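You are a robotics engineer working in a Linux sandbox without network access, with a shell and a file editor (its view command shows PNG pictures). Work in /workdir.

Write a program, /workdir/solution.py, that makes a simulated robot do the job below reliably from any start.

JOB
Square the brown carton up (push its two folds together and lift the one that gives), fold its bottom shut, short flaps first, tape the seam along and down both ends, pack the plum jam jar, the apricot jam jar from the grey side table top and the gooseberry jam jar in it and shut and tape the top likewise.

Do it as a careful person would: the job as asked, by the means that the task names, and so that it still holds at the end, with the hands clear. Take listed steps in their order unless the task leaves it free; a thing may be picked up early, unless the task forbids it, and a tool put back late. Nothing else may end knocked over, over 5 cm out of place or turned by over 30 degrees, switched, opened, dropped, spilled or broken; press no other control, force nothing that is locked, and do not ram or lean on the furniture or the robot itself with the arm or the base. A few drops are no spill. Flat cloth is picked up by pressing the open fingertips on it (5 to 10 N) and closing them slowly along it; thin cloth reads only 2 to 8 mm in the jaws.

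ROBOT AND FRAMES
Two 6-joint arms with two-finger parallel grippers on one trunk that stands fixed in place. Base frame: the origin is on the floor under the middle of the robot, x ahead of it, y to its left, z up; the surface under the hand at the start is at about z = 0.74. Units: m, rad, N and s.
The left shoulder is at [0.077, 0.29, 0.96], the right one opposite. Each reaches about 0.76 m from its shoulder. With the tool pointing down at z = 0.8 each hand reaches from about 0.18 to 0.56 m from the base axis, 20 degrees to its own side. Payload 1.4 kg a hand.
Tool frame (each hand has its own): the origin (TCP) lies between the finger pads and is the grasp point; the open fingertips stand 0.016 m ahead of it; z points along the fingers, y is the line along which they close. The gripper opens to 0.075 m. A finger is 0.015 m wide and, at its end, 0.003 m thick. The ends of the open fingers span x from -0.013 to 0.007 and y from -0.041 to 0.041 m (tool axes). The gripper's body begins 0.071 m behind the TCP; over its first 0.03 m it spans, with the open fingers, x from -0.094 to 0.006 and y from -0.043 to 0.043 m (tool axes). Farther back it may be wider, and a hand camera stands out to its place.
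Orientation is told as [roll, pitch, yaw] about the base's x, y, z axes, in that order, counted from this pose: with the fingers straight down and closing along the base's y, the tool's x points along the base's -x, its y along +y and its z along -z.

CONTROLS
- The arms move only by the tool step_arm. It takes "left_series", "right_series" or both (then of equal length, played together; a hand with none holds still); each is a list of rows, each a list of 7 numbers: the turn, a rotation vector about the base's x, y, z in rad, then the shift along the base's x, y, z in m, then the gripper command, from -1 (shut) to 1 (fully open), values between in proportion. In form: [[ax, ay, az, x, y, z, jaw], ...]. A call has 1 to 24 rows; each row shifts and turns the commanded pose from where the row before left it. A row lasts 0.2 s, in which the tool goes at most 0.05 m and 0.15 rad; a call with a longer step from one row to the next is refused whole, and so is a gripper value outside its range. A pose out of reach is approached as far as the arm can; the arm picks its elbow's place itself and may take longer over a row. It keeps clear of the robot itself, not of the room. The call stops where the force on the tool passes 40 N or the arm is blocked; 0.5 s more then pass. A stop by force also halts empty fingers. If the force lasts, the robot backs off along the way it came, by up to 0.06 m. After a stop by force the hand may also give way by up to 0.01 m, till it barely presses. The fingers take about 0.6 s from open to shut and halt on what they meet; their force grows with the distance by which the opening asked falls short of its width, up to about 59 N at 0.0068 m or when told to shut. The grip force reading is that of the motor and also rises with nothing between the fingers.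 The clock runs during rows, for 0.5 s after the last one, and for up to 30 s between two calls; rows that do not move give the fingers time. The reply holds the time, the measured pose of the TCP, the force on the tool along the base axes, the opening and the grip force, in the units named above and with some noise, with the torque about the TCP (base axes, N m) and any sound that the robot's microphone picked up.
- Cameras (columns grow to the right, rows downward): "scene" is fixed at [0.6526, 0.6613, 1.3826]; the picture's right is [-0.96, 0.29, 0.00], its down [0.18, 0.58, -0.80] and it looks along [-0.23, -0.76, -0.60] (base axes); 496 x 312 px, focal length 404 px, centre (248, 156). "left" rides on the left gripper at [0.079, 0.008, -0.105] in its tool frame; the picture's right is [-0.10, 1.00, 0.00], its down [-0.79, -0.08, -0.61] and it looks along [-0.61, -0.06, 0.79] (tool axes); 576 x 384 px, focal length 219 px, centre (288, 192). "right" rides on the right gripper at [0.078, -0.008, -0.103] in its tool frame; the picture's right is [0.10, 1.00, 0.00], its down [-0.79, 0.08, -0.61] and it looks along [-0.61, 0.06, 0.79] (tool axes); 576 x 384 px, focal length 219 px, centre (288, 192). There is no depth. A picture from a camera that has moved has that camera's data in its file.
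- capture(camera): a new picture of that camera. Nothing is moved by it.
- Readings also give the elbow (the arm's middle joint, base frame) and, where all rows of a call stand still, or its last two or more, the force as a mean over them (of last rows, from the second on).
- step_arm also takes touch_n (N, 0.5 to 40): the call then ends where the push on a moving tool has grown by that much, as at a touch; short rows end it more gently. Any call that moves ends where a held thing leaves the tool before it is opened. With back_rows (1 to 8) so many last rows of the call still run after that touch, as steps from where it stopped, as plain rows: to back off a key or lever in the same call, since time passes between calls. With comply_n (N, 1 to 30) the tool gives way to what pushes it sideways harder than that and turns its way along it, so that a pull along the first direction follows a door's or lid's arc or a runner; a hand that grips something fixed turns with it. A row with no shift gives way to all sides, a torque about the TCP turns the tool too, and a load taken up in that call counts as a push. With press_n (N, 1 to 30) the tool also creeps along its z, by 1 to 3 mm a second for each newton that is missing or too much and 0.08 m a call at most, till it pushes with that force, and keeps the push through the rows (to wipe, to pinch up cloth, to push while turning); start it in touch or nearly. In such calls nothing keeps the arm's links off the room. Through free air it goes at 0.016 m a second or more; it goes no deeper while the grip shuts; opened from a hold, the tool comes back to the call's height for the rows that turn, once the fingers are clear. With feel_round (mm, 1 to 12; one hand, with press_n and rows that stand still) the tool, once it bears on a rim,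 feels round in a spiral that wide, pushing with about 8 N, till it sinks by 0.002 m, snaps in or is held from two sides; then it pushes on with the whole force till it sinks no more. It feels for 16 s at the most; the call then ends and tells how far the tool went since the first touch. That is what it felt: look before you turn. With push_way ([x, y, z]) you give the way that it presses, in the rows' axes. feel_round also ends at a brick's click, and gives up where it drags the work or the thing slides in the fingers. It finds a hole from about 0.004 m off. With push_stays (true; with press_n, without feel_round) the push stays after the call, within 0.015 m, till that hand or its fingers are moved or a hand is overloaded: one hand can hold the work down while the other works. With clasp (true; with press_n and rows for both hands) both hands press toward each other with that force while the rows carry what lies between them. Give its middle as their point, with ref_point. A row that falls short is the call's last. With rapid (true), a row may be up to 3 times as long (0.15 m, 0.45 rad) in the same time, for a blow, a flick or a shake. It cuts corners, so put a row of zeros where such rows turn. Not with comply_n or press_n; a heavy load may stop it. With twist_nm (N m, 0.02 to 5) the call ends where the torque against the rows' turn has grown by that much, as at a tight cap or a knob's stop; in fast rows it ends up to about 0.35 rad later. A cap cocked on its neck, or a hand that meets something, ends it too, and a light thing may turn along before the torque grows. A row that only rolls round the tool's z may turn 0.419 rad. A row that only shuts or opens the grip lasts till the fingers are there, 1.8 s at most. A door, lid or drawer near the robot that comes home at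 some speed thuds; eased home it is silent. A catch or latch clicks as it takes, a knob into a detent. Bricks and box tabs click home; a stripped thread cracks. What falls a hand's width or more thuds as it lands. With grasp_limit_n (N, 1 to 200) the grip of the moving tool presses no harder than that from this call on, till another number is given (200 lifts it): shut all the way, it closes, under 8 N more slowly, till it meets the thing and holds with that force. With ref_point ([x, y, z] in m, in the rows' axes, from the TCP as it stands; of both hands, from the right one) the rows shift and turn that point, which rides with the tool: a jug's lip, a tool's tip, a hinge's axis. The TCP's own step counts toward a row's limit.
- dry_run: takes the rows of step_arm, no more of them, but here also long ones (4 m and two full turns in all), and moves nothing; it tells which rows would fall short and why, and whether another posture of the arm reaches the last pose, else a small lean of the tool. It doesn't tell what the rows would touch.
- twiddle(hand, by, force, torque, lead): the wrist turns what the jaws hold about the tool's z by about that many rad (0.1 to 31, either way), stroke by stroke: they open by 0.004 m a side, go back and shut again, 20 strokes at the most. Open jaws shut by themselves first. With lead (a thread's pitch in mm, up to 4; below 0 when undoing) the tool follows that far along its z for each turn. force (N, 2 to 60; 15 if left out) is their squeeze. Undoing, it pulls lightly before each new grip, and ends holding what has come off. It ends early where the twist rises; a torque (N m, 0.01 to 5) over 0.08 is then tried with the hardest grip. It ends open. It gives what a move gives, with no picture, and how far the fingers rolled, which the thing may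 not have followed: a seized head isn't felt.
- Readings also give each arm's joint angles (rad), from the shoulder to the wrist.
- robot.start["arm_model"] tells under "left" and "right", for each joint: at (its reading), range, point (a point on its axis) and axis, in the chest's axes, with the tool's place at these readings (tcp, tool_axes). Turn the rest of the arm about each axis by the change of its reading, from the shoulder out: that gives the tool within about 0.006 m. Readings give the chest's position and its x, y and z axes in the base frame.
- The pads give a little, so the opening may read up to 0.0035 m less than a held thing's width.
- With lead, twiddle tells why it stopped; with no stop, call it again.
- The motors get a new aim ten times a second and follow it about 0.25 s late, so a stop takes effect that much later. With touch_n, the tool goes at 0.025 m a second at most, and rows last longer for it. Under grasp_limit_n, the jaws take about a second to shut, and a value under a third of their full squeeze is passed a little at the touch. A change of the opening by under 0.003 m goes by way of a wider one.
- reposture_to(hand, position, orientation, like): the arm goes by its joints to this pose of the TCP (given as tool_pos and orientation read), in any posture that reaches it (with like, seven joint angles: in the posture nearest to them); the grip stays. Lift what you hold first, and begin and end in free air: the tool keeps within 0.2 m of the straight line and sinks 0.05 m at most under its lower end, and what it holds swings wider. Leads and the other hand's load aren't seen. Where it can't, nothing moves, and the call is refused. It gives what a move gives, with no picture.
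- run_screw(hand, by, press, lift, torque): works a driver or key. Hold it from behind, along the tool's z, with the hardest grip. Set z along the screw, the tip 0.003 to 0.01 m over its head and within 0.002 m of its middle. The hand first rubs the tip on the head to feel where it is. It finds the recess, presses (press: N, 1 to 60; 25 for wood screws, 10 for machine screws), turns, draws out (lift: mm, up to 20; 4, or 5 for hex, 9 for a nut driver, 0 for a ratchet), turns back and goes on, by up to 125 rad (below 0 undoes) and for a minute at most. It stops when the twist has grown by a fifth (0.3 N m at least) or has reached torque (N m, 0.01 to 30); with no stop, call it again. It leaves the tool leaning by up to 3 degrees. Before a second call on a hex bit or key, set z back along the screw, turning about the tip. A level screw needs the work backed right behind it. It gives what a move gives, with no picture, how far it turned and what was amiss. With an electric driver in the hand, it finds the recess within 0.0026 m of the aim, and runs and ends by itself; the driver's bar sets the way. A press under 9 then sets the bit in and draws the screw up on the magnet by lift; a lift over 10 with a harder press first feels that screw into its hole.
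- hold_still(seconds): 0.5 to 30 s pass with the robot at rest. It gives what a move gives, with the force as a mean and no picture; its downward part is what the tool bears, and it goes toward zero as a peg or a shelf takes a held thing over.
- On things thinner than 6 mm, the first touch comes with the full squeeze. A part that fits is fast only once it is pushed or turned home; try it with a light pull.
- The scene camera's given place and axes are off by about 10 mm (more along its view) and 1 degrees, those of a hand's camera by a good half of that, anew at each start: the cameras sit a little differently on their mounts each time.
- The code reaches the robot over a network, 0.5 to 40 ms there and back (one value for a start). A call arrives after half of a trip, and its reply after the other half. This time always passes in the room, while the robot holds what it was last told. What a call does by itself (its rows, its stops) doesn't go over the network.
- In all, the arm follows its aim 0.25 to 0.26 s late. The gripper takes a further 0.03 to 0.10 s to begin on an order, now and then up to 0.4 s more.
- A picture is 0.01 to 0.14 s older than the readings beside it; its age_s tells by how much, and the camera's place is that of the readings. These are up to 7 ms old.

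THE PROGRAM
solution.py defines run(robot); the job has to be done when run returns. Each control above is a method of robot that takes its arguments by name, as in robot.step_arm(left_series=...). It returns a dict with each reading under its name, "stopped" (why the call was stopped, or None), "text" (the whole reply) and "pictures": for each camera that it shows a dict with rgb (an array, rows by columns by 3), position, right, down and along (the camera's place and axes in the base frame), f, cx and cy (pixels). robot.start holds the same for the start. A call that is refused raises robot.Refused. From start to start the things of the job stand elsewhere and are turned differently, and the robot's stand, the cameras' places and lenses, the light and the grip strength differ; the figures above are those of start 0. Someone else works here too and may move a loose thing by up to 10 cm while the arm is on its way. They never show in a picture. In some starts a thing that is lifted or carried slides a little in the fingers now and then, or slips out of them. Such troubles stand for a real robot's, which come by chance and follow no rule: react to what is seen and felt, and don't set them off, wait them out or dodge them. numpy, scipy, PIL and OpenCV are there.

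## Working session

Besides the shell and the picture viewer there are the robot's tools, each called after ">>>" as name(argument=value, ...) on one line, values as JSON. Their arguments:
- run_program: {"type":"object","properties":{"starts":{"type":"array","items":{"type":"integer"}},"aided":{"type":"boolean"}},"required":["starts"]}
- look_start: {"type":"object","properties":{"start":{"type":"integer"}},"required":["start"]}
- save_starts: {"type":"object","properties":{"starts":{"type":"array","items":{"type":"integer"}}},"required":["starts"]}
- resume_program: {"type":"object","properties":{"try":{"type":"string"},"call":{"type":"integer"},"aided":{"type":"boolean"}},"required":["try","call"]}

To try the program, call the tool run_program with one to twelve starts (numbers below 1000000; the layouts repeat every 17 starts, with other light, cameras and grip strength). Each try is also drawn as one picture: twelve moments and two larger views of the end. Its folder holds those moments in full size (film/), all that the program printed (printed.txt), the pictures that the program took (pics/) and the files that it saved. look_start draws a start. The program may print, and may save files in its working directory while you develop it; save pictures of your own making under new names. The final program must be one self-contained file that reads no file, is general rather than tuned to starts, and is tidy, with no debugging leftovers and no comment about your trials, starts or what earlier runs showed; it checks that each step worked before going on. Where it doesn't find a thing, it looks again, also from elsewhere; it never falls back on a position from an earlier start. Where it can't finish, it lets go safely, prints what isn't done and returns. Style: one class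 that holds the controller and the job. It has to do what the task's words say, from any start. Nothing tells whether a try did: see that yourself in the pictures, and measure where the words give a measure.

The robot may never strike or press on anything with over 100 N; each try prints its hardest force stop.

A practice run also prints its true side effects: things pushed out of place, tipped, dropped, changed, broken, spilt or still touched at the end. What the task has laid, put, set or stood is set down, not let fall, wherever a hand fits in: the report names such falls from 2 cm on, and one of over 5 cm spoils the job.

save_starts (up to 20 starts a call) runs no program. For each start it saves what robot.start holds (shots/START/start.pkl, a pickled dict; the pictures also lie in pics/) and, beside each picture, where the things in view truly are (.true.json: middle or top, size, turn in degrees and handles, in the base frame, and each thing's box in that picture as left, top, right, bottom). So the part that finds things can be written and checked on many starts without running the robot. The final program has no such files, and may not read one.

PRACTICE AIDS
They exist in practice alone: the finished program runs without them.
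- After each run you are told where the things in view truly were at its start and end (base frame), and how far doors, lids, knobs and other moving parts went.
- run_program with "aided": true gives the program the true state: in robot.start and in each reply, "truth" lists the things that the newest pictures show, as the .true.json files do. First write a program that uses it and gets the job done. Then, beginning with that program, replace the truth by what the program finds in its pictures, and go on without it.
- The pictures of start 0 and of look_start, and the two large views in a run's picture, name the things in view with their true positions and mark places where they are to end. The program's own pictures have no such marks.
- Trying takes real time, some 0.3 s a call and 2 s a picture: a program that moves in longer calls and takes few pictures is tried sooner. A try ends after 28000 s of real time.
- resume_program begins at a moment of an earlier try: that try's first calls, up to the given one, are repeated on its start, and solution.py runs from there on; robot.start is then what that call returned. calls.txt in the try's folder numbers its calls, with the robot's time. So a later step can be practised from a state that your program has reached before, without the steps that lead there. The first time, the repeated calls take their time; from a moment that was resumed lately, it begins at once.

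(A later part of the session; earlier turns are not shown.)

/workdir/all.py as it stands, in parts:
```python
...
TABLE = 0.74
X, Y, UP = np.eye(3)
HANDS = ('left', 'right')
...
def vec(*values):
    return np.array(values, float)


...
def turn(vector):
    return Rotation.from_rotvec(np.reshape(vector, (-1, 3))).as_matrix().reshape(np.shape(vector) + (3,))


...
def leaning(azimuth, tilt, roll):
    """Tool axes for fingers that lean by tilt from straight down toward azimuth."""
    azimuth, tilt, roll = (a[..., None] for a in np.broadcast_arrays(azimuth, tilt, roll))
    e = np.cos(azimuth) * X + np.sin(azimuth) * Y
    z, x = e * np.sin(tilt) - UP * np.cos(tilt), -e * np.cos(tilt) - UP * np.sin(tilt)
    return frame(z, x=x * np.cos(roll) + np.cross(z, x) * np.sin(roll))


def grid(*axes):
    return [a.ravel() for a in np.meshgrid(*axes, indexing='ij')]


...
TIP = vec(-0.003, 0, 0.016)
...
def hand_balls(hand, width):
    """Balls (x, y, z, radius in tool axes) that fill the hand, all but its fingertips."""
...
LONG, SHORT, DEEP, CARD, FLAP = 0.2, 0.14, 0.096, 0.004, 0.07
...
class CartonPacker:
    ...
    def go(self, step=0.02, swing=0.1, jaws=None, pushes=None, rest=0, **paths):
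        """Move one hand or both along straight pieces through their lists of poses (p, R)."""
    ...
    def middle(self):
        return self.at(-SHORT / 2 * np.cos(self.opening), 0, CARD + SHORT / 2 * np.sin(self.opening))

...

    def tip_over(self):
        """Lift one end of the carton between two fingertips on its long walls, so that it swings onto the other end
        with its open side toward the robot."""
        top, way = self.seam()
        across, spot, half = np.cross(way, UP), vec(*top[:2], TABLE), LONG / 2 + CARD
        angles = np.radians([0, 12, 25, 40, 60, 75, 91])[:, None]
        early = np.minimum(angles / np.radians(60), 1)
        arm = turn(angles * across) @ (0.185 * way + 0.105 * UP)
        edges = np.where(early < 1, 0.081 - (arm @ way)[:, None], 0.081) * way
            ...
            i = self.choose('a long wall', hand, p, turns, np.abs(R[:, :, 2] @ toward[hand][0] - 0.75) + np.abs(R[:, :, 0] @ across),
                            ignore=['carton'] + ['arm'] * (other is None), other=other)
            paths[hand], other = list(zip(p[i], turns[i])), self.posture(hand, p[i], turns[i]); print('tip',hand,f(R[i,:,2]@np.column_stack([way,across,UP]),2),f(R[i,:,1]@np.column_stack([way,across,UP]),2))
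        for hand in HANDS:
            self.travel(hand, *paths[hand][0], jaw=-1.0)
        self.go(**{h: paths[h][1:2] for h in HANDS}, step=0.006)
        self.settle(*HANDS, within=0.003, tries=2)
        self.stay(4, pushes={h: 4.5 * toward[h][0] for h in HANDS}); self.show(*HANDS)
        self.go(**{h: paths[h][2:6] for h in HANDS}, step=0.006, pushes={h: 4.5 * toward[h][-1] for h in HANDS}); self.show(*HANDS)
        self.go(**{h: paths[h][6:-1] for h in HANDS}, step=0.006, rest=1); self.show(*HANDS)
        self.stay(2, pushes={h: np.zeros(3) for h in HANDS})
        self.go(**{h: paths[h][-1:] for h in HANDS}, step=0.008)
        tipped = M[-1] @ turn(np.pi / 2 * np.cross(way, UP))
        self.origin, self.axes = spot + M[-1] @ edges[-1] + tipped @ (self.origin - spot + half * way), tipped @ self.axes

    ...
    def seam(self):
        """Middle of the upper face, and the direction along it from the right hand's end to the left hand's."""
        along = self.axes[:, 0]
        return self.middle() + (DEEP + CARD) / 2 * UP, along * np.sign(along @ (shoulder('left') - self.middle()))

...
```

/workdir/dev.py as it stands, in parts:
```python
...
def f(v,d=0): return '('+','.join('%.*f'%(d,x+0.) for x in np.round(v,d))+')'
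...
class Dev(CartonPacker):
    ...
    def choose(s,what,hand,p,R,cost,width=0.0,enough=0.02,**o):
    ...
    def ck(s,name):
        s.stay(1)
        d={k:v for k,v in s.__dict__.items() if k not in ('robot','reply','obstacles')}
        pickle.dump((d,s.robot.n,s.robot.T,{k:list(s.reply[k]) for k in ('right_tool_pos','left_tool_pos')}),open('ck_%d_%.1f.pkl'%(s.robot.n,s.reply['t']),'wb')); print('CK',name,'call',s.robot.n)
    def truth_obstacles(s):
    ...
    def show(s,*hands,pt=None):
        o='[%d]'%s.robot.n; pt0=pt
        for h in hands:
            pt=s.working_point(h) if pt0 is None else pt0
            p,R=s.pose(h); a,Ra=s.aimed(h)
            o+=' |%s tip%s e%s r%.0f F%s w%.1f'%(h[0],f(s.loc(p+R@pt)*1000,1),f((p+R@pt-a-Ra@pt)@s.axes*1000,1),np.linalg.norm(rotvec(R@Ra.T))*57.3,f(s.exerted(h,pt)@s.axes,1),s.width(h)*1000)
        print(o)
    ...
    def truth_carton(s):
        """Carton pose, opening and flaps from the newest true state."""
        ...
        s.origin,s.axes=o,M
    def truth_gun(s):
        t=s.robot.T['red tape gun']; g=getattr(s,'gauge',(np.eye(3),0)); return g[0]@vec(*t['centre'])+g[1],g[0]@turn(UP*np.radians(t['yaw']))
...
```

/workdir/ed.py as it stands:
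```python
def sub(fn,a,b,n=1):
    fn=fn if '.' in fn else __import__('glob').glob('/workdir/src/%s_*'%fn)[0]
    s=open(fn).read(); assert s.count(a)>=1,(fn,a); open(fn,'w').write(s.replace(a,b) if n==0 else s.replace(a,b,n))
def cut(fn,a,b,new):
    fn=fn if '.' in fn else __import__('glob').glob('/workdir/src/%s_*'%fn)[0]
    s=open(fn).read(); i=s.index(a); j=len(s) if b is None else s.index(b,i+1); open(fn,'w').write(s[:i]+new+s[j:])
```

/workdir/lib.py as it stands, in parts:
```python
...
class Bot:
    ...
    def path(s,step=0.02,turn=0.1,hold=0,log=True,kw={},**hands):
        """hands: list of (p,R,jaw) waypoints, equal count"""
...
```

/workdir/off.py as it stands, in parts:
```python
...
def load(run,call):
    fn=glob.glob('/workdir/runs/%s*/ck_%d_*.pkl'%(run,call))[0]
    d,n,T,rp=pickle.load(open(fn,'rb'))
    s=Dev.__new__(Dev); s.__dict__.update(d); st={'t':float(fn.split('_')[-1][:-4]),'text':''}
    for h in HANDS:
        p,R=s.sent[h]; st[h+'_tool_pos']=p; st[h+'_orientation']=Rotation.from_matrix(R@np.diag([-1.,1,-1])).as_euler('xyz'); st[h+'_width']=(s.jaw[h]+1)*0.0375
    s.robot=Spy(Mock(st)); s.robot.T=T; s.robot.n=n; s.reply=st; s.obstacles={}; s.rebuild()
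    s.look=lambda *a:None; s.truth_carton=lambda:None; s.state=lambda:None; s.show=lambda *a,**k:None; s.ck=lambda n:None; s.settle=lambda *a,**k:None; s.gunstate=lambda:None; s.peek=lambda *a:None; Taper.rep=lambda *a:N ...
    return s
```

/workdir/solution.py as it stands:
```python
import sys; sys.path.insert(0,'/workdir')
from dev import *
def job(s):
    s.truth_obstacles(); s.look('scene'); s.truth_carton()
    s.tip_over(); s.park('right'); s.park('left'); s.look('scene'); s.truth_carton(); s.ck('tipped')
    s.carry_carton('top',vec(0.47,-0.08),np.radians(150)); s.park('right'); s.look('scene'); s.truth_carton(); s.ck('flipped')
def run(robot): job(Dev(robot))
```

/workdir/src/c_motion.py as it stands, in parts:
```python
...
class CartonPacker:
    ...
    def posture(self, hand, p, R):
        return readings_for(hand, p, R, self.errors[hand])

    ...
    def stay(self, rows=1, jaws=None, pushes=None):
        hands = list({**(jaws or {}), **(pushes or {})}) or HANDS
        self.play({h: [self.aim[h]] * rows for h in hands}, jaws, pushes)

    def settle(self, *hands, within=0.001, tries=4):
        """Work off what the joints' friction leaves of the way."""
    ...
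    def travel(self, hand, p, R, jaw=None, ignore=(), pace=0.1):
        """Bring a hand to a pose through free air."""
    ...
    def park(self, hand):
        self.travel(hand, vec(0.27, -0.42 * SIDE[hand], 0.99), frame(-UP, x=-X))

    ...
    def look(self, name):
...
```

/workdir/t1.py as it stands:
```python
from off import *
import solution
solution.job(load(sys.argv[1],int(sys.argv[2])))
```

View /workdir/runs/056_start2/film.png

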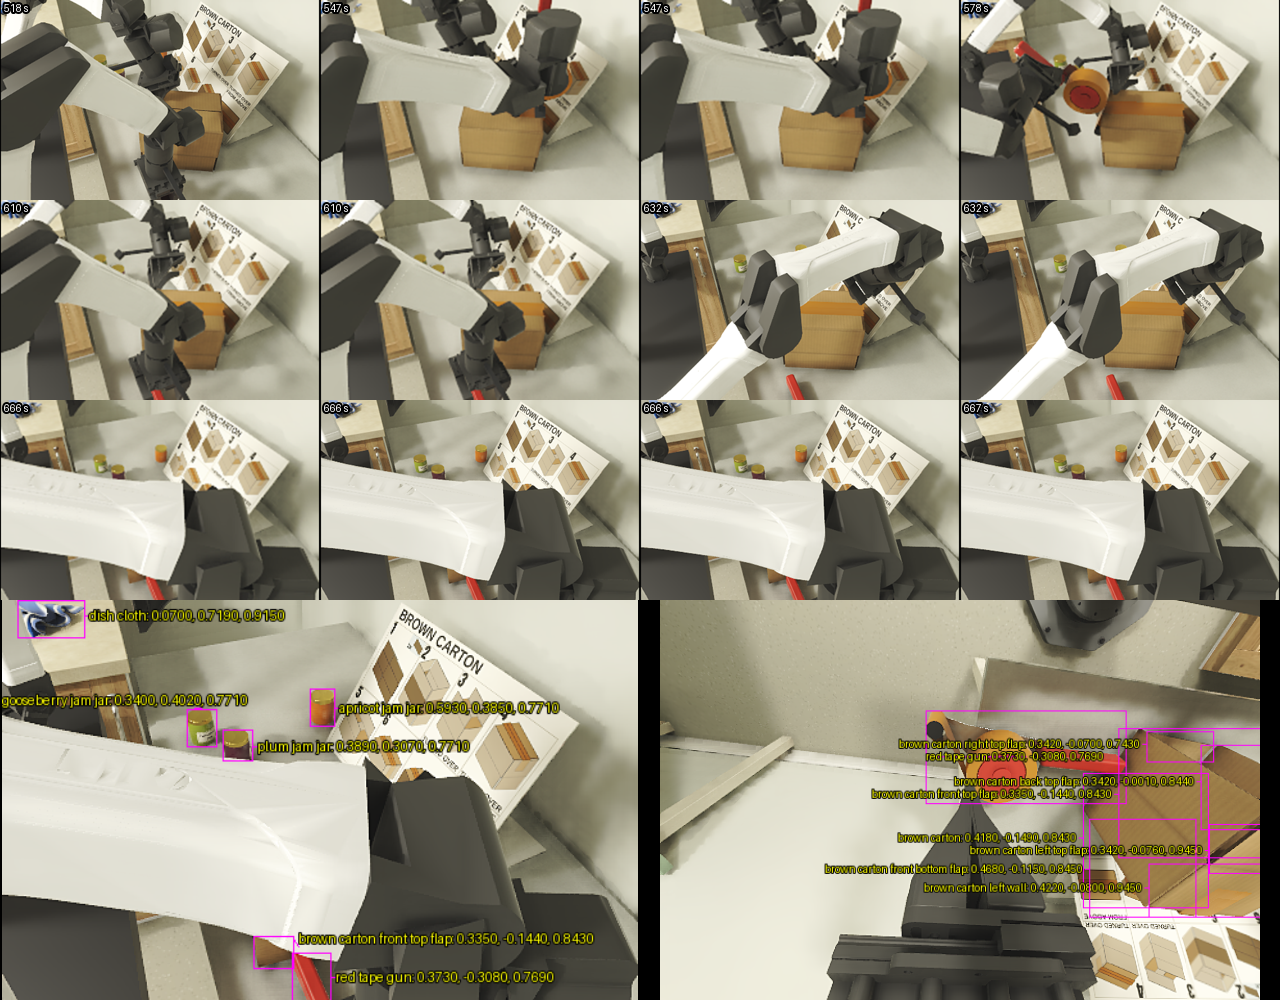

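```bash
cd /workdir; python3 - <<'E'
from ed import *
sub('dev.py','''    def truth_gun(s)''','''    def spy(s,cam='scene'):
        keep=s.origin,s.axes,s.opening,dict(s.flaps); s.look(cam); s.truth_carton(); print('        middle',f(s.middle()*1000),'y',f(s.axes[:,1],2)); s.origin,s.axes,s.opening,s.flaps=keep
    def truth_gun(s)''')
sub('off.py',"s.look=lambda","s.spy=lambda *a:None; s.look=lambda")
sub('d',"""pushes={h: 4.5 * toward[h][-1] for h in HANDS}); self.show(*HANDS)
        self.go(**{h: paths[h][6:-1] for h in HANDS}, step=0.006, rest=1); self.show(*HANDS)
""","""pushes={h: 4.5 * toward[h][-1] for h in HANDS}); self.show(*HANDS); self.spy('left')
        self.go(**{h: paths[h][6:7] for h in HANDS}, step=0.006, rest=1); self.show(*HANDS); self.spy('left')
        self.go(**{h: paths[h][7:-1] for h in HANDS}, step=0.006, rest=1); self.show(*HANDS); self.spy('left')
""")
sub('d',"""paths[h][-1:] for h in HANDS}, step=0.008)
        tipped""","""paths[h][-1:] for h in HANDS}, step=0.008); self.spy('left')
        tipped""")
E
sed -i "s/s.tip_over(); s.park('right'); s.park('left');/s.tip_over(); print(f(s.middle()*1000)); s.park('right'); s.spy('left'); s.park('left');/" solution.py
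```

```text
(no output)
```

>>> resume_program(try="054_start2", call=345, aided=true)

```text
start 2: the program ran to its end; ended at 714 s after 40 calls; force stops 0; side effects: none; picture: runs/057_start2/film.png
truly, at the start (base frame, m): plum jam jar middle [0.383, 0.275, 0.771], turned 109.0 degrees; brown carton inside top [0.395, 0.121, 0.813], turned -103.0 degrees; apricot jam jar middle [0.593, 0.385, 0.771], turned 123.0 degrees; gooseberry jam jar middle [0.34, 0.402, 0.771], turned 23.0 degrees; brown carton back bottom flap middle [0.323, -0.006, 0.751], turned to 0.0 degrees (shut 90.0, open 0.0); brown carton right bottom flap middle [0.32, -0.036, 0.744], turned to -0.0 degrees (shut 90.0, open 0.0); brown carton back wall middle [0.404, -0.025, 0.751], turned to 178.0 degrees (shut 90.0, open 0.0); brown carton right wall middle [0.398, -0.055, 0.744], turned to 2.0 degrees (shut 90.0, open 0.0); brown carton front bottom flap middle [0.355, 0.13, 0.742], turned to 0.0 degrees (shut 90.0, open 0.0); brown carton left bottom flap middle [0.365, 0.158, 0.748], turned to 0.0 degrees (shut 90.0, open 0.0); brown carton back top flap middle [0.486, -0.044, 0.751], turned to 0.0 degrees (shut 90.0, open 0.0); brown carton right top flap middle [0.475, -0.073, 0.744], turned to -0.0 degrees (shut 90.0, open 0.0); brown carton left wall middle [0.443, 0.14, 0.748], turned to 2.0 degrees (shut 90.0, open 0.0); brown carton front top flap middle [0.518, 0.092, 0.742], turned to 0.0 degrees (shut 90.0, open 0.0); brown carton left top flap middle [0.521, 0.122, 0.748], turned to 0.0 degrees (shut 90.0, open 0.0); red tape gun middle [0.439, -0.239, 0.769], turned 8.0 degrees
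truly, at the end (base frame, m): plum jam jar middle [0.389, 0.307, 0.771], turned 109.0 degrees; apricot jam jar middle [0.593, 0.385, 0.771], turned 123.0 degrees; gooseberry jam jar middle [0.34, 0.402, 0.771], turned 23.0 degrees; red tape gun middle [0.374, -0.308, 0.769], turned -89.0 degrees; brown carton back top flap middle [0.449, -0.121, 0.874], turned to 0.5 degrees (shut 90.0, open 0.0); dish cloth middle [0.07, 0.719, 0.915], its own corners [[0.038, 0.695, 0.901], [0.091, 0.643, 0.903], [0.173, 0.76, 0.901], [-0.041, 0.786, 0.901]], 39% lying open; brown carton back wall middle [0.449, -0.121, 0.79], turned to 91.9 degrees (shut 90.0, open 0.0); brown carton right top flap middle [0.571, -0.116, 0.87], turned to 1.3 degrees (shut 90.0, open 0.0); brown carton left top flap middle [0.402, -0.004, 0.87], turned to 0.8 degrees (shut 90.0, open 0.0); brown carton back bottom flap middle [0.469, -0.092, 0.742], turned to 90.1 degrees (shut 90.0, open 0.0)
truly, parts that move: brown carton back bottom flap turns from 90 (shut) to 0 (open) degrees: 0 at the start, 0 to 90.3 on the way, 90.1 at the end; brown carton right bottom flap turns from 90 (shut) to 0 (open) degrees: -0 at the start, -0 to 90.3 on the way, 89.9 at the end; brown carton back wall turns from 90 (shut) to 0 (open) degrees: 178 at the start, 91.9 to 178 on the way, 91.9 at the end; brown carton right wall turns from 90 (shut) to 0 (open) degrees: 2 at the start, 2 to 88.1 on the way, 88.1 at the end; brown carton front bottom flap turns from 90 (shut) to 0 (open) degrees: 0 at the start, 0 to 90.4 on the way, 90.3 at the end; brown carton left bottom flap turns from 90 (shut) to 0 (open) degrees: 0 at the start, 0 to 93.1 on the way, 91.6 at the end; brown carton back top flap turns from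 90 (shut) to 0 (open) degrees: 0 at the start, -1.4 to 0.5 on the way, 0.5 at the end; brown carton right top flap turns from 90 (shut) to 0 (open) degrees: -0 at the start, -0 to 1.5 on the way, 1.3 at the end
     truth 12 res 0.8 moved (0,0,0) (0.0,0.0,0.0) open 88.1 fb:90 rb:90 bb:90 lb:93
tip left (-0.56,-0.69,-0.45) (-0.53,0.72,-0.45)
tip right (-0.21,0.79,-0.58) (0.35,0.62,0.70)
[351] |l tip(80.2,14.5,145.6) e(1.4,0.6,-2.4) r0 F(0.6,-0.8,-3.5) w0.0 |r tip(79.1,10.7,-0.1) e(0.4,-2.9,0.4) r0 F(-0.2,-0.4,4.8) w0.0
[352] |l tip(97.0,-90.7,123.0) e(0.5,3.2,-1.6) r1 F(0.2,-1.5,-3.3) w0.0 |r tip(59.1,-93.3,-20.2) e(0.6,0.8,-1.2) r0 F(1.2,-0.3,4.7) w0.0
     truth 12 res 1.0 moved (-43,-4,21) (23.0,81.7,7.3) open 88.1 fb:90 rb:90 bb:90 lb:91
        middle (406,-83,870) y (-0.98,0.20,-0.09)
[355] |l tip(44.8,-83.8,136.8) e(1.6,3.2,-1.8) r1 F(-1.5,-0.6,-4.1) w0.0 |r tip(5.8,-86.6,-5.3) e(0.5,0.6,-0.3) r0 F(1.2,-0.5,4.0) w0.0
     truth 11 res 1.2 moved (9,-14,13) (23.2,83.7,7.8) open 88.1 fb:90 rb:90 bb:90 lb:93
        middle (457,-93,863) y (-0.98,0.19,-0.06)
[358] |l tip(-7.7,-64.2,149.1) e(1.9,0.0,-3.4) r1 F(-1.6,-0.2,-4.0) w0.0 |r tip(-48.4,-65.5,8.8) e(-0.9,-1.1,-0.1) r1 F(1.3,-0.4,4.4) w0.0
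     truth 11 res 1.0 moved (61,-17,-9) (26.8,86.1,12.7) open 88.1 fb:90 rb:90 bb:90 lb:93
        middle (507,-95,847) y (-0.99,0.16,0.00)
     truth 11 res 0.8 moved (58,-20,-15) (29.3,85.4,13.7) open 88.1 fb:90 rb:90 bb:90 lb:93
        middle (505,-99,844) y (-0.98,0.18,0.00)
(505,-93,844)
     truth 11 res 0.8 moved (1,-6,-3) (1.8,-0.4,0.8) open 88.1 fb:90 rb:90 bb:90 lb:93
        middle (505,-99,844) y (-0.98,0.18,0.00)
     truth 5 res 0.6 moved (1,-6,-3) (1.9,-0.4,1.0) open 88.1 fb:90 rb:90 bb:90 lb:93
CK tipped call 370
carry right 0.19 back (2.828,0.400,0.390,0.008)
     truth 5 res 0.7 moved (13,7,0) (0.1,0.0,-5.2) open 88.1 fb:90 rb:90 bb:90 lb:93
CK flipped call 385
```

```bash
cd /workdir; python3 - <<'E'
from ed import *
cut('d',"    def tip_over(self",None,'''    def turn_over(self):
        """Lift the carton between two fingertips on its long walls, so that it swings a good quarter round,
        and roll it on over the edge of its bottom till it stands on that."""
        top, way = self.seam()
        across, spot = np.cross(way, UP), vec(*top[:2], TABLE)
        stages = np.array([(0.046, 0.08, 0.025), (0.046, 0.08, 0), (0.06, 0.13, 0), (0.085, 0.183, 0), (0.085, 0.171, 0),
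                           (0.0, 0.171, 0), (-0.045, 0.152, 0), (-0.046, 0.089, 0), (-0.046, 0.089, 0.025)])
        pivots = spot + stages[:, :1] * way + stages[:, 1:2] * UP
        paths, other, toward = {}, None, {'left': -across, 'right': across}
        for hand in HANDS:
            R = leaning(*grid(np.arange(-np.pi, np.pi, 0.15), np.arange(0.5, 1.5, 0.1), np.arange(-np.pi, np.pi, np.pi / 6)))
            shape = hand_balls(hand, 0)
            R = R[(((shape[:, :3] - TIP) @ np.swapaxes(R, 1, 2)) @ toward[hand] + shape[:, 3]).max(1) < -0.004]
            off = SHORT / 2 + CARD + 0.008 * np.abs(R[:, None, :, 0] @ across) + stages[:, 2]
            p = pivots - off[..., None] * toward[hand] - (R @ TIP)[:, None]
            i = self.choose('a long wall', hand, p, R[:, None], np.abs(R[:, :, 2] @ toward[hand] - 0.75) + 0.5 * np.abs(R[:, :, 0] @ across),
                            ignore=['carton'] + ['arm'] * (other is None), other=other)
            paths[hand], other = [(place, R[i]) for place in p[i]], self.posture(hand, p[i], R[i] + 0 * p[i][..., None]); print('tip',hand,f(R[i,:,2]@np.column_stack([way,across,UP]),2),f(R[i,:,1]@np.column_stack([way,across,UP]),2))
        for hand in HANDS:
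            self.travel(hand, *paths[hand][0], jaw=-1.0)
        self.go(**{h: paths[h][1:2] for h in HANDS}, step=0.006)
        self.settle(*HANDS, within=0.003, tries=2)
        self.stay(4, pushes={h: 4.5 * toward[h] for h in HANDS}); self.show(*HANDS)
        self.go(**{h: paths[h][2:4] for h in HANDS}, step=0.006, rest=8); self.show(*HANDS); self.spy('left')
        self.go(**{h: paths[h][4:6] for h in HANDS}, step=0.005); self.show(*HANDS); self.spy('left')
        self.go(**{h: paths[h][6:-1] for h in HANDS}, step=0.005, rest=1); self.show(*HANDS); self.spy('left')
        self.stay(2, pushes={h: np.zeros(3) for h in HANDS})
        self.go(**{h: paths[h][-1:] for h in HANDS}, step=0.008)
        M = turn(np.pi * across)
        self.origin, self.axes = spot + M @ (self.origin - top), M @ self.axes
''')
E
cat > solution.py <<'E'
import sys; sys.path.insert(0,'/workdir')
from dev import *
def job(s):
    s.truth_obstacles(); s.look('scene'); s.truth_carton()
    s.turn_over(); s.park('right'); s.park('left'); s.look('right'); s.truth_carton(); s.ck('flipped')
def run(robot): job(Dev(robot))
E
python3 t1.py 054 345
```

```text
tip left (-0.59,-0.73,-0.36) (-0.56,0.68,-0.47)
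tip right (-0.28,0.73,-0.62) (0.28,0.68,0.68)
```

>>> resume_program(try="054_start2", call=345, aided=true)

```text
start 2: the program ran to its end; ended at 680 s after 23 calls; force stops 0; side effects: none; picture: runs/058_start2/film.png
truly, at the start (base frame, m): plum jam jar middle [0.383, 0.275, 0.771], turned 109.0 degrees; brown carton inside top [0.395, 0.121, 0.813], turned -103.0 degrees; apricot jam jar middle [0.593, 0.385, 0.771], turned 123.0 degrees; gooseberry jam jar middle [0.34, 0.402, 0.771], turned 23.0 degrees; brown carton back bottom flap middle [0.323, -0.006, 0.751], turned to 0.0 degrees (shut 90.0, open 0.0); brown carton right bottom flap middle [0.32, -0.036, 0.744], turned to -0.0 degrees (shut 90.0, open 0.0); brown carton back wall middle [0.404, -0.025, 0.751], turned to 178.0 degrees (shut 90.0, open 0.0); brown carton right wall middle [0.398, -0.055, 0.744], turned to 2.0 degrees (shut 90.0, open 0.0); brown carton front bottom flap middle [0.355, 0.13, 0.742], turned to 0.0 degrees (shut 90.0, open 0.0); brown carton left bottom flap middle [0.365, 0.158, 0.748], turned to 0.0 degrees (shut 90.0, open 0.0); brown carton back top flap middle [0.486, -0.044, 0.751], turned to 0.0 degrees (shut 90.0, open 0.0); brown carton right top flap middle [0.475, -0.073, 0.744], turned to -0.0 degrees (shut 90.0, open 0.0); brown carton left wall middle [0.443, 0.14, 0.748], turned to 2.0 degrees (shut 90.0, open 0.0); brown carton front top flap middle [0.518, 0.092, 0.742], turned to 0.0 degrees (shut 90.0, open 0.0); brown carton left top flap middle [0.521, 0.122, 0.748], turned to 0.0 degrees (shut 90.0, open 0.0); red tape gun middle [0.439, -0.239, 0.769], turned 8.0 degrees
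truly, at the end (base frame, m): brown carton middle [0.531, -0.179, 0.843], turned 65.0 degrees; plum jam jar middle [0.389, 0.307, 0.771], turned 109.0 degrees; apricot jam jar middle [0.593, 0.385, 0.771], turned 123.0 degrees; gooseberry jam jar middle [0.34, 0.402, 0.771], turned 23.0 degrees; red tape gun middle [0.374, -0.308, 0.769], turned -89.0 degrees; brown carton front top flap middle [0.455, -0.143, 0.843], turned to 1.0 degrees (shut 90.0, open 0.0); dish cloth middle [0.07, 0.719, 0.915], its own corners [[0.038, 0.695, 0.901], [0.091, 0.643, 0.903], [0.173, 0.76, 0.901], [-0.041, 0.786, 0.901]], 39% lying open; brown carton left top flap middle [0.488, -0.083, 0.945], turned to 1.1 degrees (shut 90.0, open 0.0); brown carton left wall middle [0.56, -0.117, 0.945], turned to 88.1 degrees (shut 90.0, open 0.0)
truly, parts that move: brown carton back bottom flap turns from 90 (shut) to 0 (open) degrees: 0 at the start, 0 to 90.3 on the way, 90.2 at the end; brown carton right bottom flap turns from 90 (shut) to 0 (open) degrees: -0 at the start, -0 to 90.3 on the way, 90 at the end; brown carton back wall turns from 90 (shut) to 0 (open) degrees: 178 at the start, 91.9 to 178 on the way, 91.9 at the end; brown carton right wall turns from 90 (shut) to 0 (open) degrees: 2 at the start, 2 to 88.1 on the way, 88.1 at the end; brown carton front bottom flap turns from 90 (shut) to 0 (open) degrees: 0 at the start, 0 to 90.4 on the way, 90.3 at the end; brown carton left bottom flap turns from 90 (shut) to 0 (open) degrees: 0 at the start, 0 to 93.1 on the way, 91.9 at the end; brown carton back top flap turns from 90 (shut) to 0 (open) degrees: 0 at the start, -0.7 to 1.4 on the way, 1.2 at the end; brown carton right top flap turns from 90 (shut) to 0 (open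) degrees: -0 at the start, -0 to 1.5 on the way, 1.2 at the end
     truth 12 res 0.8 moved (0,0,0) (0.0,0.0,0.0) open 88.1 fb:90 rb:90 bb:90 lb:93
tip left (-0.59,-0.73,-0.36) (-0.56,0.68,-0.47)
tip right (-0.28,0.73,-0.62) (0.28,0.68,0.68)
[351] |l tip(44.9,39.9,146.2) e(1.2,1.1,-2.3) r0 F(0.5,-1.0,-3.6) w0.0 |r tip(44.2,35.5,0.2) e(0.5,-3.2,0.4) r0 F(-0.2,0.4,5.2) w0.0
[353] |l tip(83.1,-62.2,145.8) e(0.4,1.9,-2.8) r1 F(0.1,-0.9,-3.6) w0.0 |r tip(82.7,-66.5,-1.5) e(0.0,-2.2,-1.3) r1 F(-0.7,2.2,7.8) w0.0
     truth 12 res 1.0 moved (-28,9,42) (22.1,52.4,-3.1) open 88.1 fb:90 rb:90 bb:90 lb:92
        middle (441,-77,894) y (-0.76,0.35,-0.55)
[356] |l tip(-0.8,-50.7,144.5) e(1.5,1.5,-4.1) r1 F(0.5,-0.8,-3.4) w0.0 |r tip(-1.4,-53.0,-2.0) e(0.9,-0.6,-1.9) r0 F(-0.2,0.3,5.6) w0.0
     truth 10 res 1.4 moved (26,-18,-1) (38.9,84.9,-2.7) open 88.1 fb:90 rb:90 bb:90 lb:93
        middle (493,-103,852) y (-0.89,0.44,0.06)
[359] |l tip(-63.3,-2.4,149.5) e(-15.1,-32.3,1.0) r5 F(0.3,3.4,-4.8) w0.0 |r tip(-60.7,6.7,4.2) e(-12.5,-23.0,4.5) r5 F(-1.5,6.2,9.5) w0.0
     truth 10 res 1.1 moved (84,-38,-15) (41.6,79.5,0.2) open 88.1 fb:90 rb:90 bb:90 lb:93
        middle (552,-123,844) y (-0.89,0.46,0.00)
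     truth 5 res 1.0 moved (79,-38,53) (-38.2,-81.5,-2.2) open 88.1 fb:90 rb:90 bb:90 lb:93
CK flipped call 368
```

```bash
cd /workdir; python3 - <<'E'
from ed import *
cut('d','''        """Lift the carton between''',"        pivots = spot",'''        """Twice lift the carton between two fingertips on its long sides, below and beside its centre of gravity,
        so that it swings a quarter round each time."""
        top, way = self.seam()
        across, spot = np.cross(way, UP), vec(*top[:2], TABLE)
        lifts = [(0.082, 0.065, 0.186), (0.066, 0.04, 0.12)]
        stages = np.array([stage for along, low, high in lifts for stage in (
            (along, low, 0.018), (along, low, 0), (along, np.hypot(low, high) + 0.008, 0), (along, high, 0), (along, high, 0.018))])
''')
sub('d',"np.abs(R[:, :, 2] @ toward[hand] - 0.75) + 0.5 * np.abs(R[:, :, 0] @ across)","np.abs(R[:, :, 2] @ toward[hand] - 0.75) + 2 * np.abs(np.abs(R[:, :, 0] @ across) - 0.3)")
cut('d',"""        self.go(**{h: paths[h][1:2] for h in HANDS}, step=0.006)
        self.settle(*HANDS, within=0.003""","        M = turn(np.pi * across)",'''        for k in (0, 5):
            self.go(**{h: paths[h][k:k + 1] for h in HANDS})
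            self.go(**{h: paths[h][k + 1:k + 2] for h in HANDS}, step=0.006)
            self.settle(*HANDS, within=0.003, tries=2)
            self.stay(4, pushes={h: 3.5 * toward[h] for h in HANDS}); self.show(*HANDS)
            self.go(**{h: [((paths[h][k + 1][0]+paths[h][k + 2][0])/2,paths[h][k][1])] for h in HANDS}, step=0.007); self.show(*HANDS); self.spy('left')
            self.go(**{h: paths[h][k + 2:k + 3] for h in HANDS}, step=0.007, rest=5); self.show(*HANDS); self.spy('left')
            self.go(**{h: paths[h][k + 3:k + 4] for h in HANDS}, step=0.004, rest=1); self.spy('left')
            self.stay(2, pushes={h: np.zeros(3) for h in HANDS})
            self.go(**{h: paths[h][k + 4:k + 5] for h in HANDS}, step=0.008)
''')
E
python3 t1.py 054 345
```

```text
tip left (-0.29,-0.73,-0.62) (-0.69,0.61,-0.39)
tip right (-0.04,0.72,-0.70) (0.46,0.63,0.62)
```

>>> resume_program(try="054_start2", call=345, aided=true)

```text
start 2: the program ran to its end; ended at 686 s after 38 calls; force stops 0; side effects: none; picture: runs/059_start2/film.png
truly, at the start (base frame, m): plum jam jar middle [0.383, 0.275, 0.771], turned 109.0 degrees; brown carton inside top [0.395, 0.121, 0.813], turned -103.0 degrees; apricot jam jar middle [0.593, 0.385, 0.771], turned 123.0 degrees; gooseberry jam jar middle [0.34, 0.402, 0.771], turned 23.0 degrees; brown carton back bottom flap middle [0.323, -0.006, 0.751], turned to 0.0 degrees (shut 90.0, open 0.0); brown carton right bottom flap middle [0.32, -0.036, 0.744], turned to -0.0 degrees (shut 90.0, open 0.0); brown carton back wall middle [0.404, -0.025, 0.751], turned to 178.0 degrees (shut 90.0, open 0.0); brown carton right wall middle [0.398, -0.055, 0.744], turned to 2.0 degrees (shut 90.0, open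 0.0); brown carton front bottom flap middle [0.355, 0.13, 0.742], turned to 0.0 degrees (shut 90.0, open 0.0); brown carton left bottom flap middle [0.365, 0.158, 0.748], turned to 0.0 degrees (shut 90.0, open 0.0); brown carton back top flap middle [0.486, -0.044, 0.751], turned to 0.0 degrees (shut 90.0, open 0.0); brown carton right top flap middle [0.475, -0.073, 0.744], turned to -0.0 degrees (shut 90.0, open 0.0); brown carton left wall middle [0.443, 0.14, 0.748], turned to 2.0 degrees (shut 90.0, open 0.0); brown carton front top flap middle [0.518, 0.092, 0.742], turned to 0.0 degrees (shut 90.0, open 0.0); brown carton left top flap middle [0.521, 0.122, 0.748], turned to 0.0 degrees (shut 90.0, open 0.0); red tape gun middle [0.439, -0.239, 0.769], turned 8.0 degrees
truly, at the end (base frame, m): brown carton middle [0.259, -0.047, 0.859], turned -21.0 degrees; plum jam jar middle [0.389, 0.307, 0.771], turned 109.0 degrees; apricot jam jar middle [0.593, 0.385, 0.771], turned 123.0 degrees; gooseberry jam jar middle [0.34, 0.402, 0.771], turned 23.0 degrees; red tape gun middle [0.374, -0.308, 0.769], turned -89.0 degrees; brown carton back wall middle [0.315, 0.085, 0.859], turned to 91.9 degrees (shut 90.0, open 0.0); dish cloth middle [0.07, 0.719, 0.915], its own corners [[0.038, 0.695, 0.901], [0.091, 0.643, 0.903], [0.173, 0.76, 0.901], [-0.041, 0.786, 0.901]], 39% lying open; brown carton back bottom flap middle [0.302, 0.052, 0.907], turned to 90.1 degrees (shut 90.0, open 0.0); brown carton back top flap middle [0.315, 0.084, 0.775], turned to 1.0 degrees (shut 90.0, open 0.0); brown carton front bottom flap middle [0.272, -0.014, 0.907], turned to 90.3 degrees (shut 90.0, open 0.0); brown carton right bottom flap middle [0.349, -0.004, 0.903],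 turned to 90.0 degrees (shut 90.0, open 0.0); brown carton front top flap middle [0.259, -0.047, 0.775], turned to 0.3 degrees (shut 90.0, open 0.0); brown carton right wall middle [0.382, -0.018, 0.859], turned to 88.1 degrees (shut 90.0, open 0.0)
truly, parts that move: brown carton back bottom flap turns from 90 (shut) to 0 (open) degrees: 0 at the start, 0 to 90.3 on the way, 90.1 at the end; brown carton right bottom flap turns from 90 (shut) to 0 (open) degrees: -0 at the start, -0 to 90.3 on the way, 90 at the end; brown carton back wall turns from 90 (shut) to 0 (open) degrees: 178 at the start, 91.9 to 178 on the way, 91.9 at the end; brown carton right wall turns from 90 (shut) to 0 (open) degrees: 2 at the start, 2 to 88.1 on the way, 88.1 at the end; brown carton front bottom flap turns from 90 (shut) to 0 (open) degrees: 0 at the start, 0 to 90.4 on the way, 90.3 at the end; brown carton left bottom flap turns from 90 (shut) to 0 (open) degrees: 0 at the start, 0 to 93.1 on the way, 93.1 at the end; brown carton back top flap turns from 90 (shut) to 0 (open) degrees: 0 at the start, -0.7 to 1 on the way, 1 at the end; brown carton right top flap turns from 90 (shut) to 0 (open) degrees: -0 at the start, -0 to 1.9 on the way, 1.4 at the end
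     truth 12 res 0.8 moved (0,0,0) (0.0,0.0,0.0) open 88.1 fb:90 rb:90 bb:90 lb:93
tip left (-0.29,-0.73,-0.62) (-0.69,0.61,-0.39)
tip right (-0.04,0.72,-0.70) (0.46,0.63,0.62)
[353] |l tip(81.7,55.2,147.3) e(1.9,1.3,-3.1) r1 F(0.2,-0.8,-2.6) w0.0 |r tip(78.6,54.4,-1.1) e(-1.1,0.8,1.3) r0 F(0.0,0.5,3.9) w0.0
[354] |l tip(80.5,-15.5,147.2) e(0.8,0.7,-3.2) r0 F(0.2,-0.8,-2.6) w0.0 |r tip(78.0,-19.0,-1.5) e(-1.7,-2.7,0.9) r1 F(0.2,0.9,4.0) w0.0
     truth 11 res 1.0 moved (13,-8,31) (11.3,22.7,-0.2) open 88.1 fb:90 rb:90 bb:90 lb:93
        middle (482,-93,889) y (-0.38,0.19,-0.90)
[357] |l tip(81.3,-82.7,147.8) e(1.6,3.6,-2.8) r1 F(0.1,-1.2,-2.6) w0.0 |r tip(79.6,-89.3,-2.2) e(-0.1,-2.9,0.1) r0 F(0.0,0.8,4.3) w0.0
     truth 11 res 0.9 moved (-43,23,-8) (47.0,91.9,0.8) open 88.1 fb:90 rb:90 bb:90 lb:93
        middle (424,-62,851) y (-0.87,0.44,0.23)
     truth 11 res 1.2 moved (-38,20,-8) (45.6,90.6,1.4) open 88.1 fb:90 rb:90 bb:90 lb:93
        middle (428,-65,850) y (-0.88,0.43,0.20)
[367] |l tip(65.8,79.1,147.1) e(2.0,0.2,-3.3) r1 F(-0.3,-0.6,-2.9) w0.0 |r tip(62.7,75.9,-0.7) e(-1.0,-2.7,1.7) r1 F(0.2,-0.9,2.4) w0.0
[368] |l tip(66.7,35.4,147.0) e(2.9,3.9,-3.4) r1 F(-0.2,-1.2,-2.6) w0.0 |r tip(63.9,29.0,-1.4) e(0.1,-2.4,1.0) r0 F(0.1,-0.7,2.8) w0.0
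     truth 10 res 1.1 moved (-94,42,18) (30.4,61.2,2.3) open 88.1 fb:90 rb:90 bb:90 lb:93
        middle (371,-42,877) y (-0.84,0.40,-0.37)
[371] |l tip(65.7,-12.1,147.3) e(1.9,3.6,-3.2) r1 F(-0.2,-1.0,-2.7) w0.0 |r tip(64.3,-18.8,-1.5) e(0.5,-3.0,0.9) r1 F(0.1,-0.7,2.7) w0.0
     truth 10 res 0.9 moved (-115,53,34) (15.6,31.1,1.5) open 88.1 fb:90 rb:90 bb:90 lb:93
        middle (351,-31,893) y (-0.51,0.25,-0.82)
     truth 10 res 1.1 moved (-103,50,35) (18.3,37.1,2.0) open 88.1 fb:90 rb:90 bb:90 rt:1 lb:93
        middle (362,-34,893) y (-0.60,0.28,-0.75)
     truth 9 res 0.8 moved (-189,101,69) (73.9,163.9,-0.2) open 88.1 fb:90 rb:90 bb:90 lb:93
CK flipped call 383
```

```bash
cd /workdir; python3 - <<'E'
from ed import *
cut('d','''        """Twice lift''',"        pivots = spot",'''        """Lift the carton between two fingertips on its long sides, below and beside its centre of gravity,
        so that it swings most of the way round, and roll it down onto its bottom."""
        top, way = self.seam()
        across, spot = np.cross(way, UP), vec(*top[:2], TABLE)
        stages = np.array([(0.04, 0.046, 0.018), (0.04, 0.046, 0), (0.065, 0.202, 0), (0.065, 0.186, 0), (0.015, 0.181, 0),
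                           (-0.04, 0.155, 0), (-0.045, 0.122, 0), (-0.045, 0.122, 0.022)])
''')
cut('d',"""        for k in (0, 5):""","        M = turn(np.pi * across)",'''        self.go(**{h: paths[h][1:2] for h in HANDS}, step=0.006)
        self.settle(*HANDS, within=0.003, tries=2)
        self.stay(4, pushes={h: 4 * toward[h] for h in HANDS}); self.show(*HANDS)
        self.go(**{h: paths[h][2:3] for h in HANDS}, step=0.008, rest=5); self.show(*HANDS); self.spy('left')
        self.go(**{h: paths[h][3:-1] for h in HANDS}, step=0.006, rest=1); self.show(*HANDS); self.spy('left')
        self.stay(2, pushes={h: np.zeros(3) for h in HANDS})
        self.go(**{h: paths[h][-1:] for h in HANDS}, step=0.008)
''')
E
python3 t1.py 054 345
```

```text
tip left (-0.47,-0.80,-0.36) (-0.27,0.52,-0.81)
tip right (-0.04,0.72,-0.70) (0.46,0.63,0.62)
```

>>> resume_program(try="054_start2", call=345, aided=true)

```text
start 2: the program ran to its end; ended at 673 s after 21 calls; force stops 0; side effects: none; picture: runs/060_start2/film.png
truly, at the start (base frame, m): plum jam jar middle [0.383, 0.275, 0.771], turned 109.0 degrees; brown carton inside top [0.395, 0.121, 0.813], turned -103.0 degrees; apricot jam jar middle [0.593, 0.385, 0.771], turned 123.0 degrees; gooseberry jam jar middle [0.34, 0.402, 0.771], turned 23.0 degrees; brown carton back bottom flap middle [0.323, -0.006, 0.751], turned to 0.0 degrees (shut 90.0, open 0.0); brown carton right bottom flap middle [0.32, -0.036, 0.744], turned to -0.0 degrees (shut 90.0, open 0.0); brown carton back wall middle [0.404, -0.025, 0.751], turned to 178.0 degrees (shut 90.0, open 0.0); brown carton right wall middle [0.398, -0.055, 0.744], turned to 2.0 degrees (shut 90.0, open 0.0); brown carton front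 bottom flap middle [0.355, 0.13, 0.742], turned to 0.0 degrees (shut 90.0, open 0.0); brown carton left bottom flap middle [0.365, 0.158, 0.748], turned to 0.0 degrees (shut 90.0, open 0.0); brown carton back top flap middle [0.486, -0.044, 0.751], turned to 0.0 degrees (shut 90.0, open 0.0); brown carton right top flap middle [0.475, -0.073, 0.744], turned to -0.0 degrees (shut 90.0, open 0.0); brown carton left wall middle [0.443, 0.14, 0.748], turned to 2.0 degrees (shut 90.0, open 0.0); brown carton front top flap middle [0.518, 0.092, 0.742], turned to 0.0 degrees (shut 90.0, open 0.0); brown carton left top flap middle [0.521, 0.122, 0.748], turned to 0.0 degrees (shut 90.0, open 0.0); red tape gun middle [0.439, -0.239, 0.769], turned 8.0 degrees
truly, at the end (base frame, m): brown carton middle [0.456, -0.153, 0.79], turned 162.0 degrees; plum jam jar middle [0.389, 0.307, 0.771], turned 109.0 degrees; apricot jam jar middle [0.593, 0.385, 0.771], turned 123.0 degrees; gooseberry jam jar middle [0.34, 0.402, 0.771], turned 23.0 degrees; red tape gun middle [0.374, -0.308, 0.769], turned -89.0 degrees; brown carton front top flap middle [0.457, -0.152, 0.874], turned to 1.5 degrees (shut 90.0, open 0.0); dish cloth middle [0.07, 0.719, 0.915], its own corners [[0.038, 0.695, 0.901], [0.091, 0.643, 0.903], [0.173, 0.76, 0.901], [-0.041, 0.786, 0.901]], 39% lying open; brown carton right top flap middle [0.381, -0.052, 0.87], turned to 1.2 degrees (shut 90.0, open 0.0); brown carton right wall middle [0.38, -0.052, 0.79], turned to 88.1 degrees (shut 90.0, open 0.0); brown carton left top flap middle [0.573, -0.116, 0.87], turned to 1.1 degrees (shut 90.0, open 0.0)
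truly, parts that move: brown carton back bottom flap turns from 90 (shut) to 0 (open) degrees: 0 at the start, 0 to 90.3 on the way, 90.2 at the end; brown carton right bottom flap turns from 90 (shut) to 0 (open) degrees: -0 at the start, -0 to 90.3 on the way, 90 at the end; brown carton back wall turns from 90 (shut) to 0 (open) degrees: 178 at the start, 91.9 to 178 on the way, 91.9 at the end; brown carton right wall turns from 90 (shut) to 0 (open) degrees: 2 at the start, 2 to 88.1 on the way, 88.1 at the end; brown carton front bottom flap turns from 90 (shut) to 0 (open) degrees: 0 at the start, 0 to 90.4 on the way, 90.3 at the end; brown carton left bottom flap turns from 90 (shut) to 0 (open) degrees: 0 at the start, 0 to 93.1 on the way, 90.9 at the end; brown carton back top flap turns from 90 (shut) to 0 (open) degrees: 0 at the start, -0.7 to 4.7 on the way, 1.5 at the end; brown carton right top flap turns from 90 (shut) to 0 (open) degrees: -0 at the start, -0 to 1.5 on the way, 1.2 at the end
     truth 12 res 0.8 moved (0,0,0) (0.0,0.0,0.0) open 88.1 fb:90 rb:90 bb:90 lb:93
tip left (-0.47,-0.80,-0.36) (-0.27,0.52,-0.81)
tip right (-0.04,0.72,-0.70) (0.46,0.63,0.62)
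[351] |l tip(40.4,74.1,145.5) e(2.6,1.2,-4.6) r1 F(0.4,-0.6,-2.6) w0.0 |r tip(36.3,69.0,-0.5) e(-1.5,-3.7,2.0) r1 F(0.1,0.1,3.9) w0.0
[353] |l tip(66.2,-78.7,145.1) e(3.5,4.5,-5.2) r2 F(-0.4,-0.8,-2.6) w0.0 |r tip(59.0,-87.5,-1.2) e(-3.6,-4.1,1.1) r1 F(0.3,1.2,5.1) w0.0
     truth 10 res 1.0 moved (-46,7,11) (53.4,132.4,-10.2) open 88.1 fb:90 rb:90 bb:90 lb:93 bt:3 ft:1
        middle (412,-75,856) y (-0.51,0.34,0.79)
[357] |l tip(-48.6,-14.0,143.7) e(-1.4,-10.8,-6.5) r1 F(0.0,0.6,-2.9) w0.0 |r tip(-51.9,-9.7,-0.9) e(-4.6,-6.3,1.5) r1 F(0.3,1.6,4.7) w0.0
     truth 10 res 1.0 moved (10,-18,-57) (69.7,165.4,-7.0) open 88.1 fb:90 rb:90 bb:90 lb:93 bt:4 ft:3
        middle (467,-99,796) y (0.02,0.08,1.00)
     truth 7 res 0.7 moved (6,-11,0) (0.1,-0.1,5.8) open 88.1 fb:90 rb:90 bb:90 lb:93
CK flipped call 366
```

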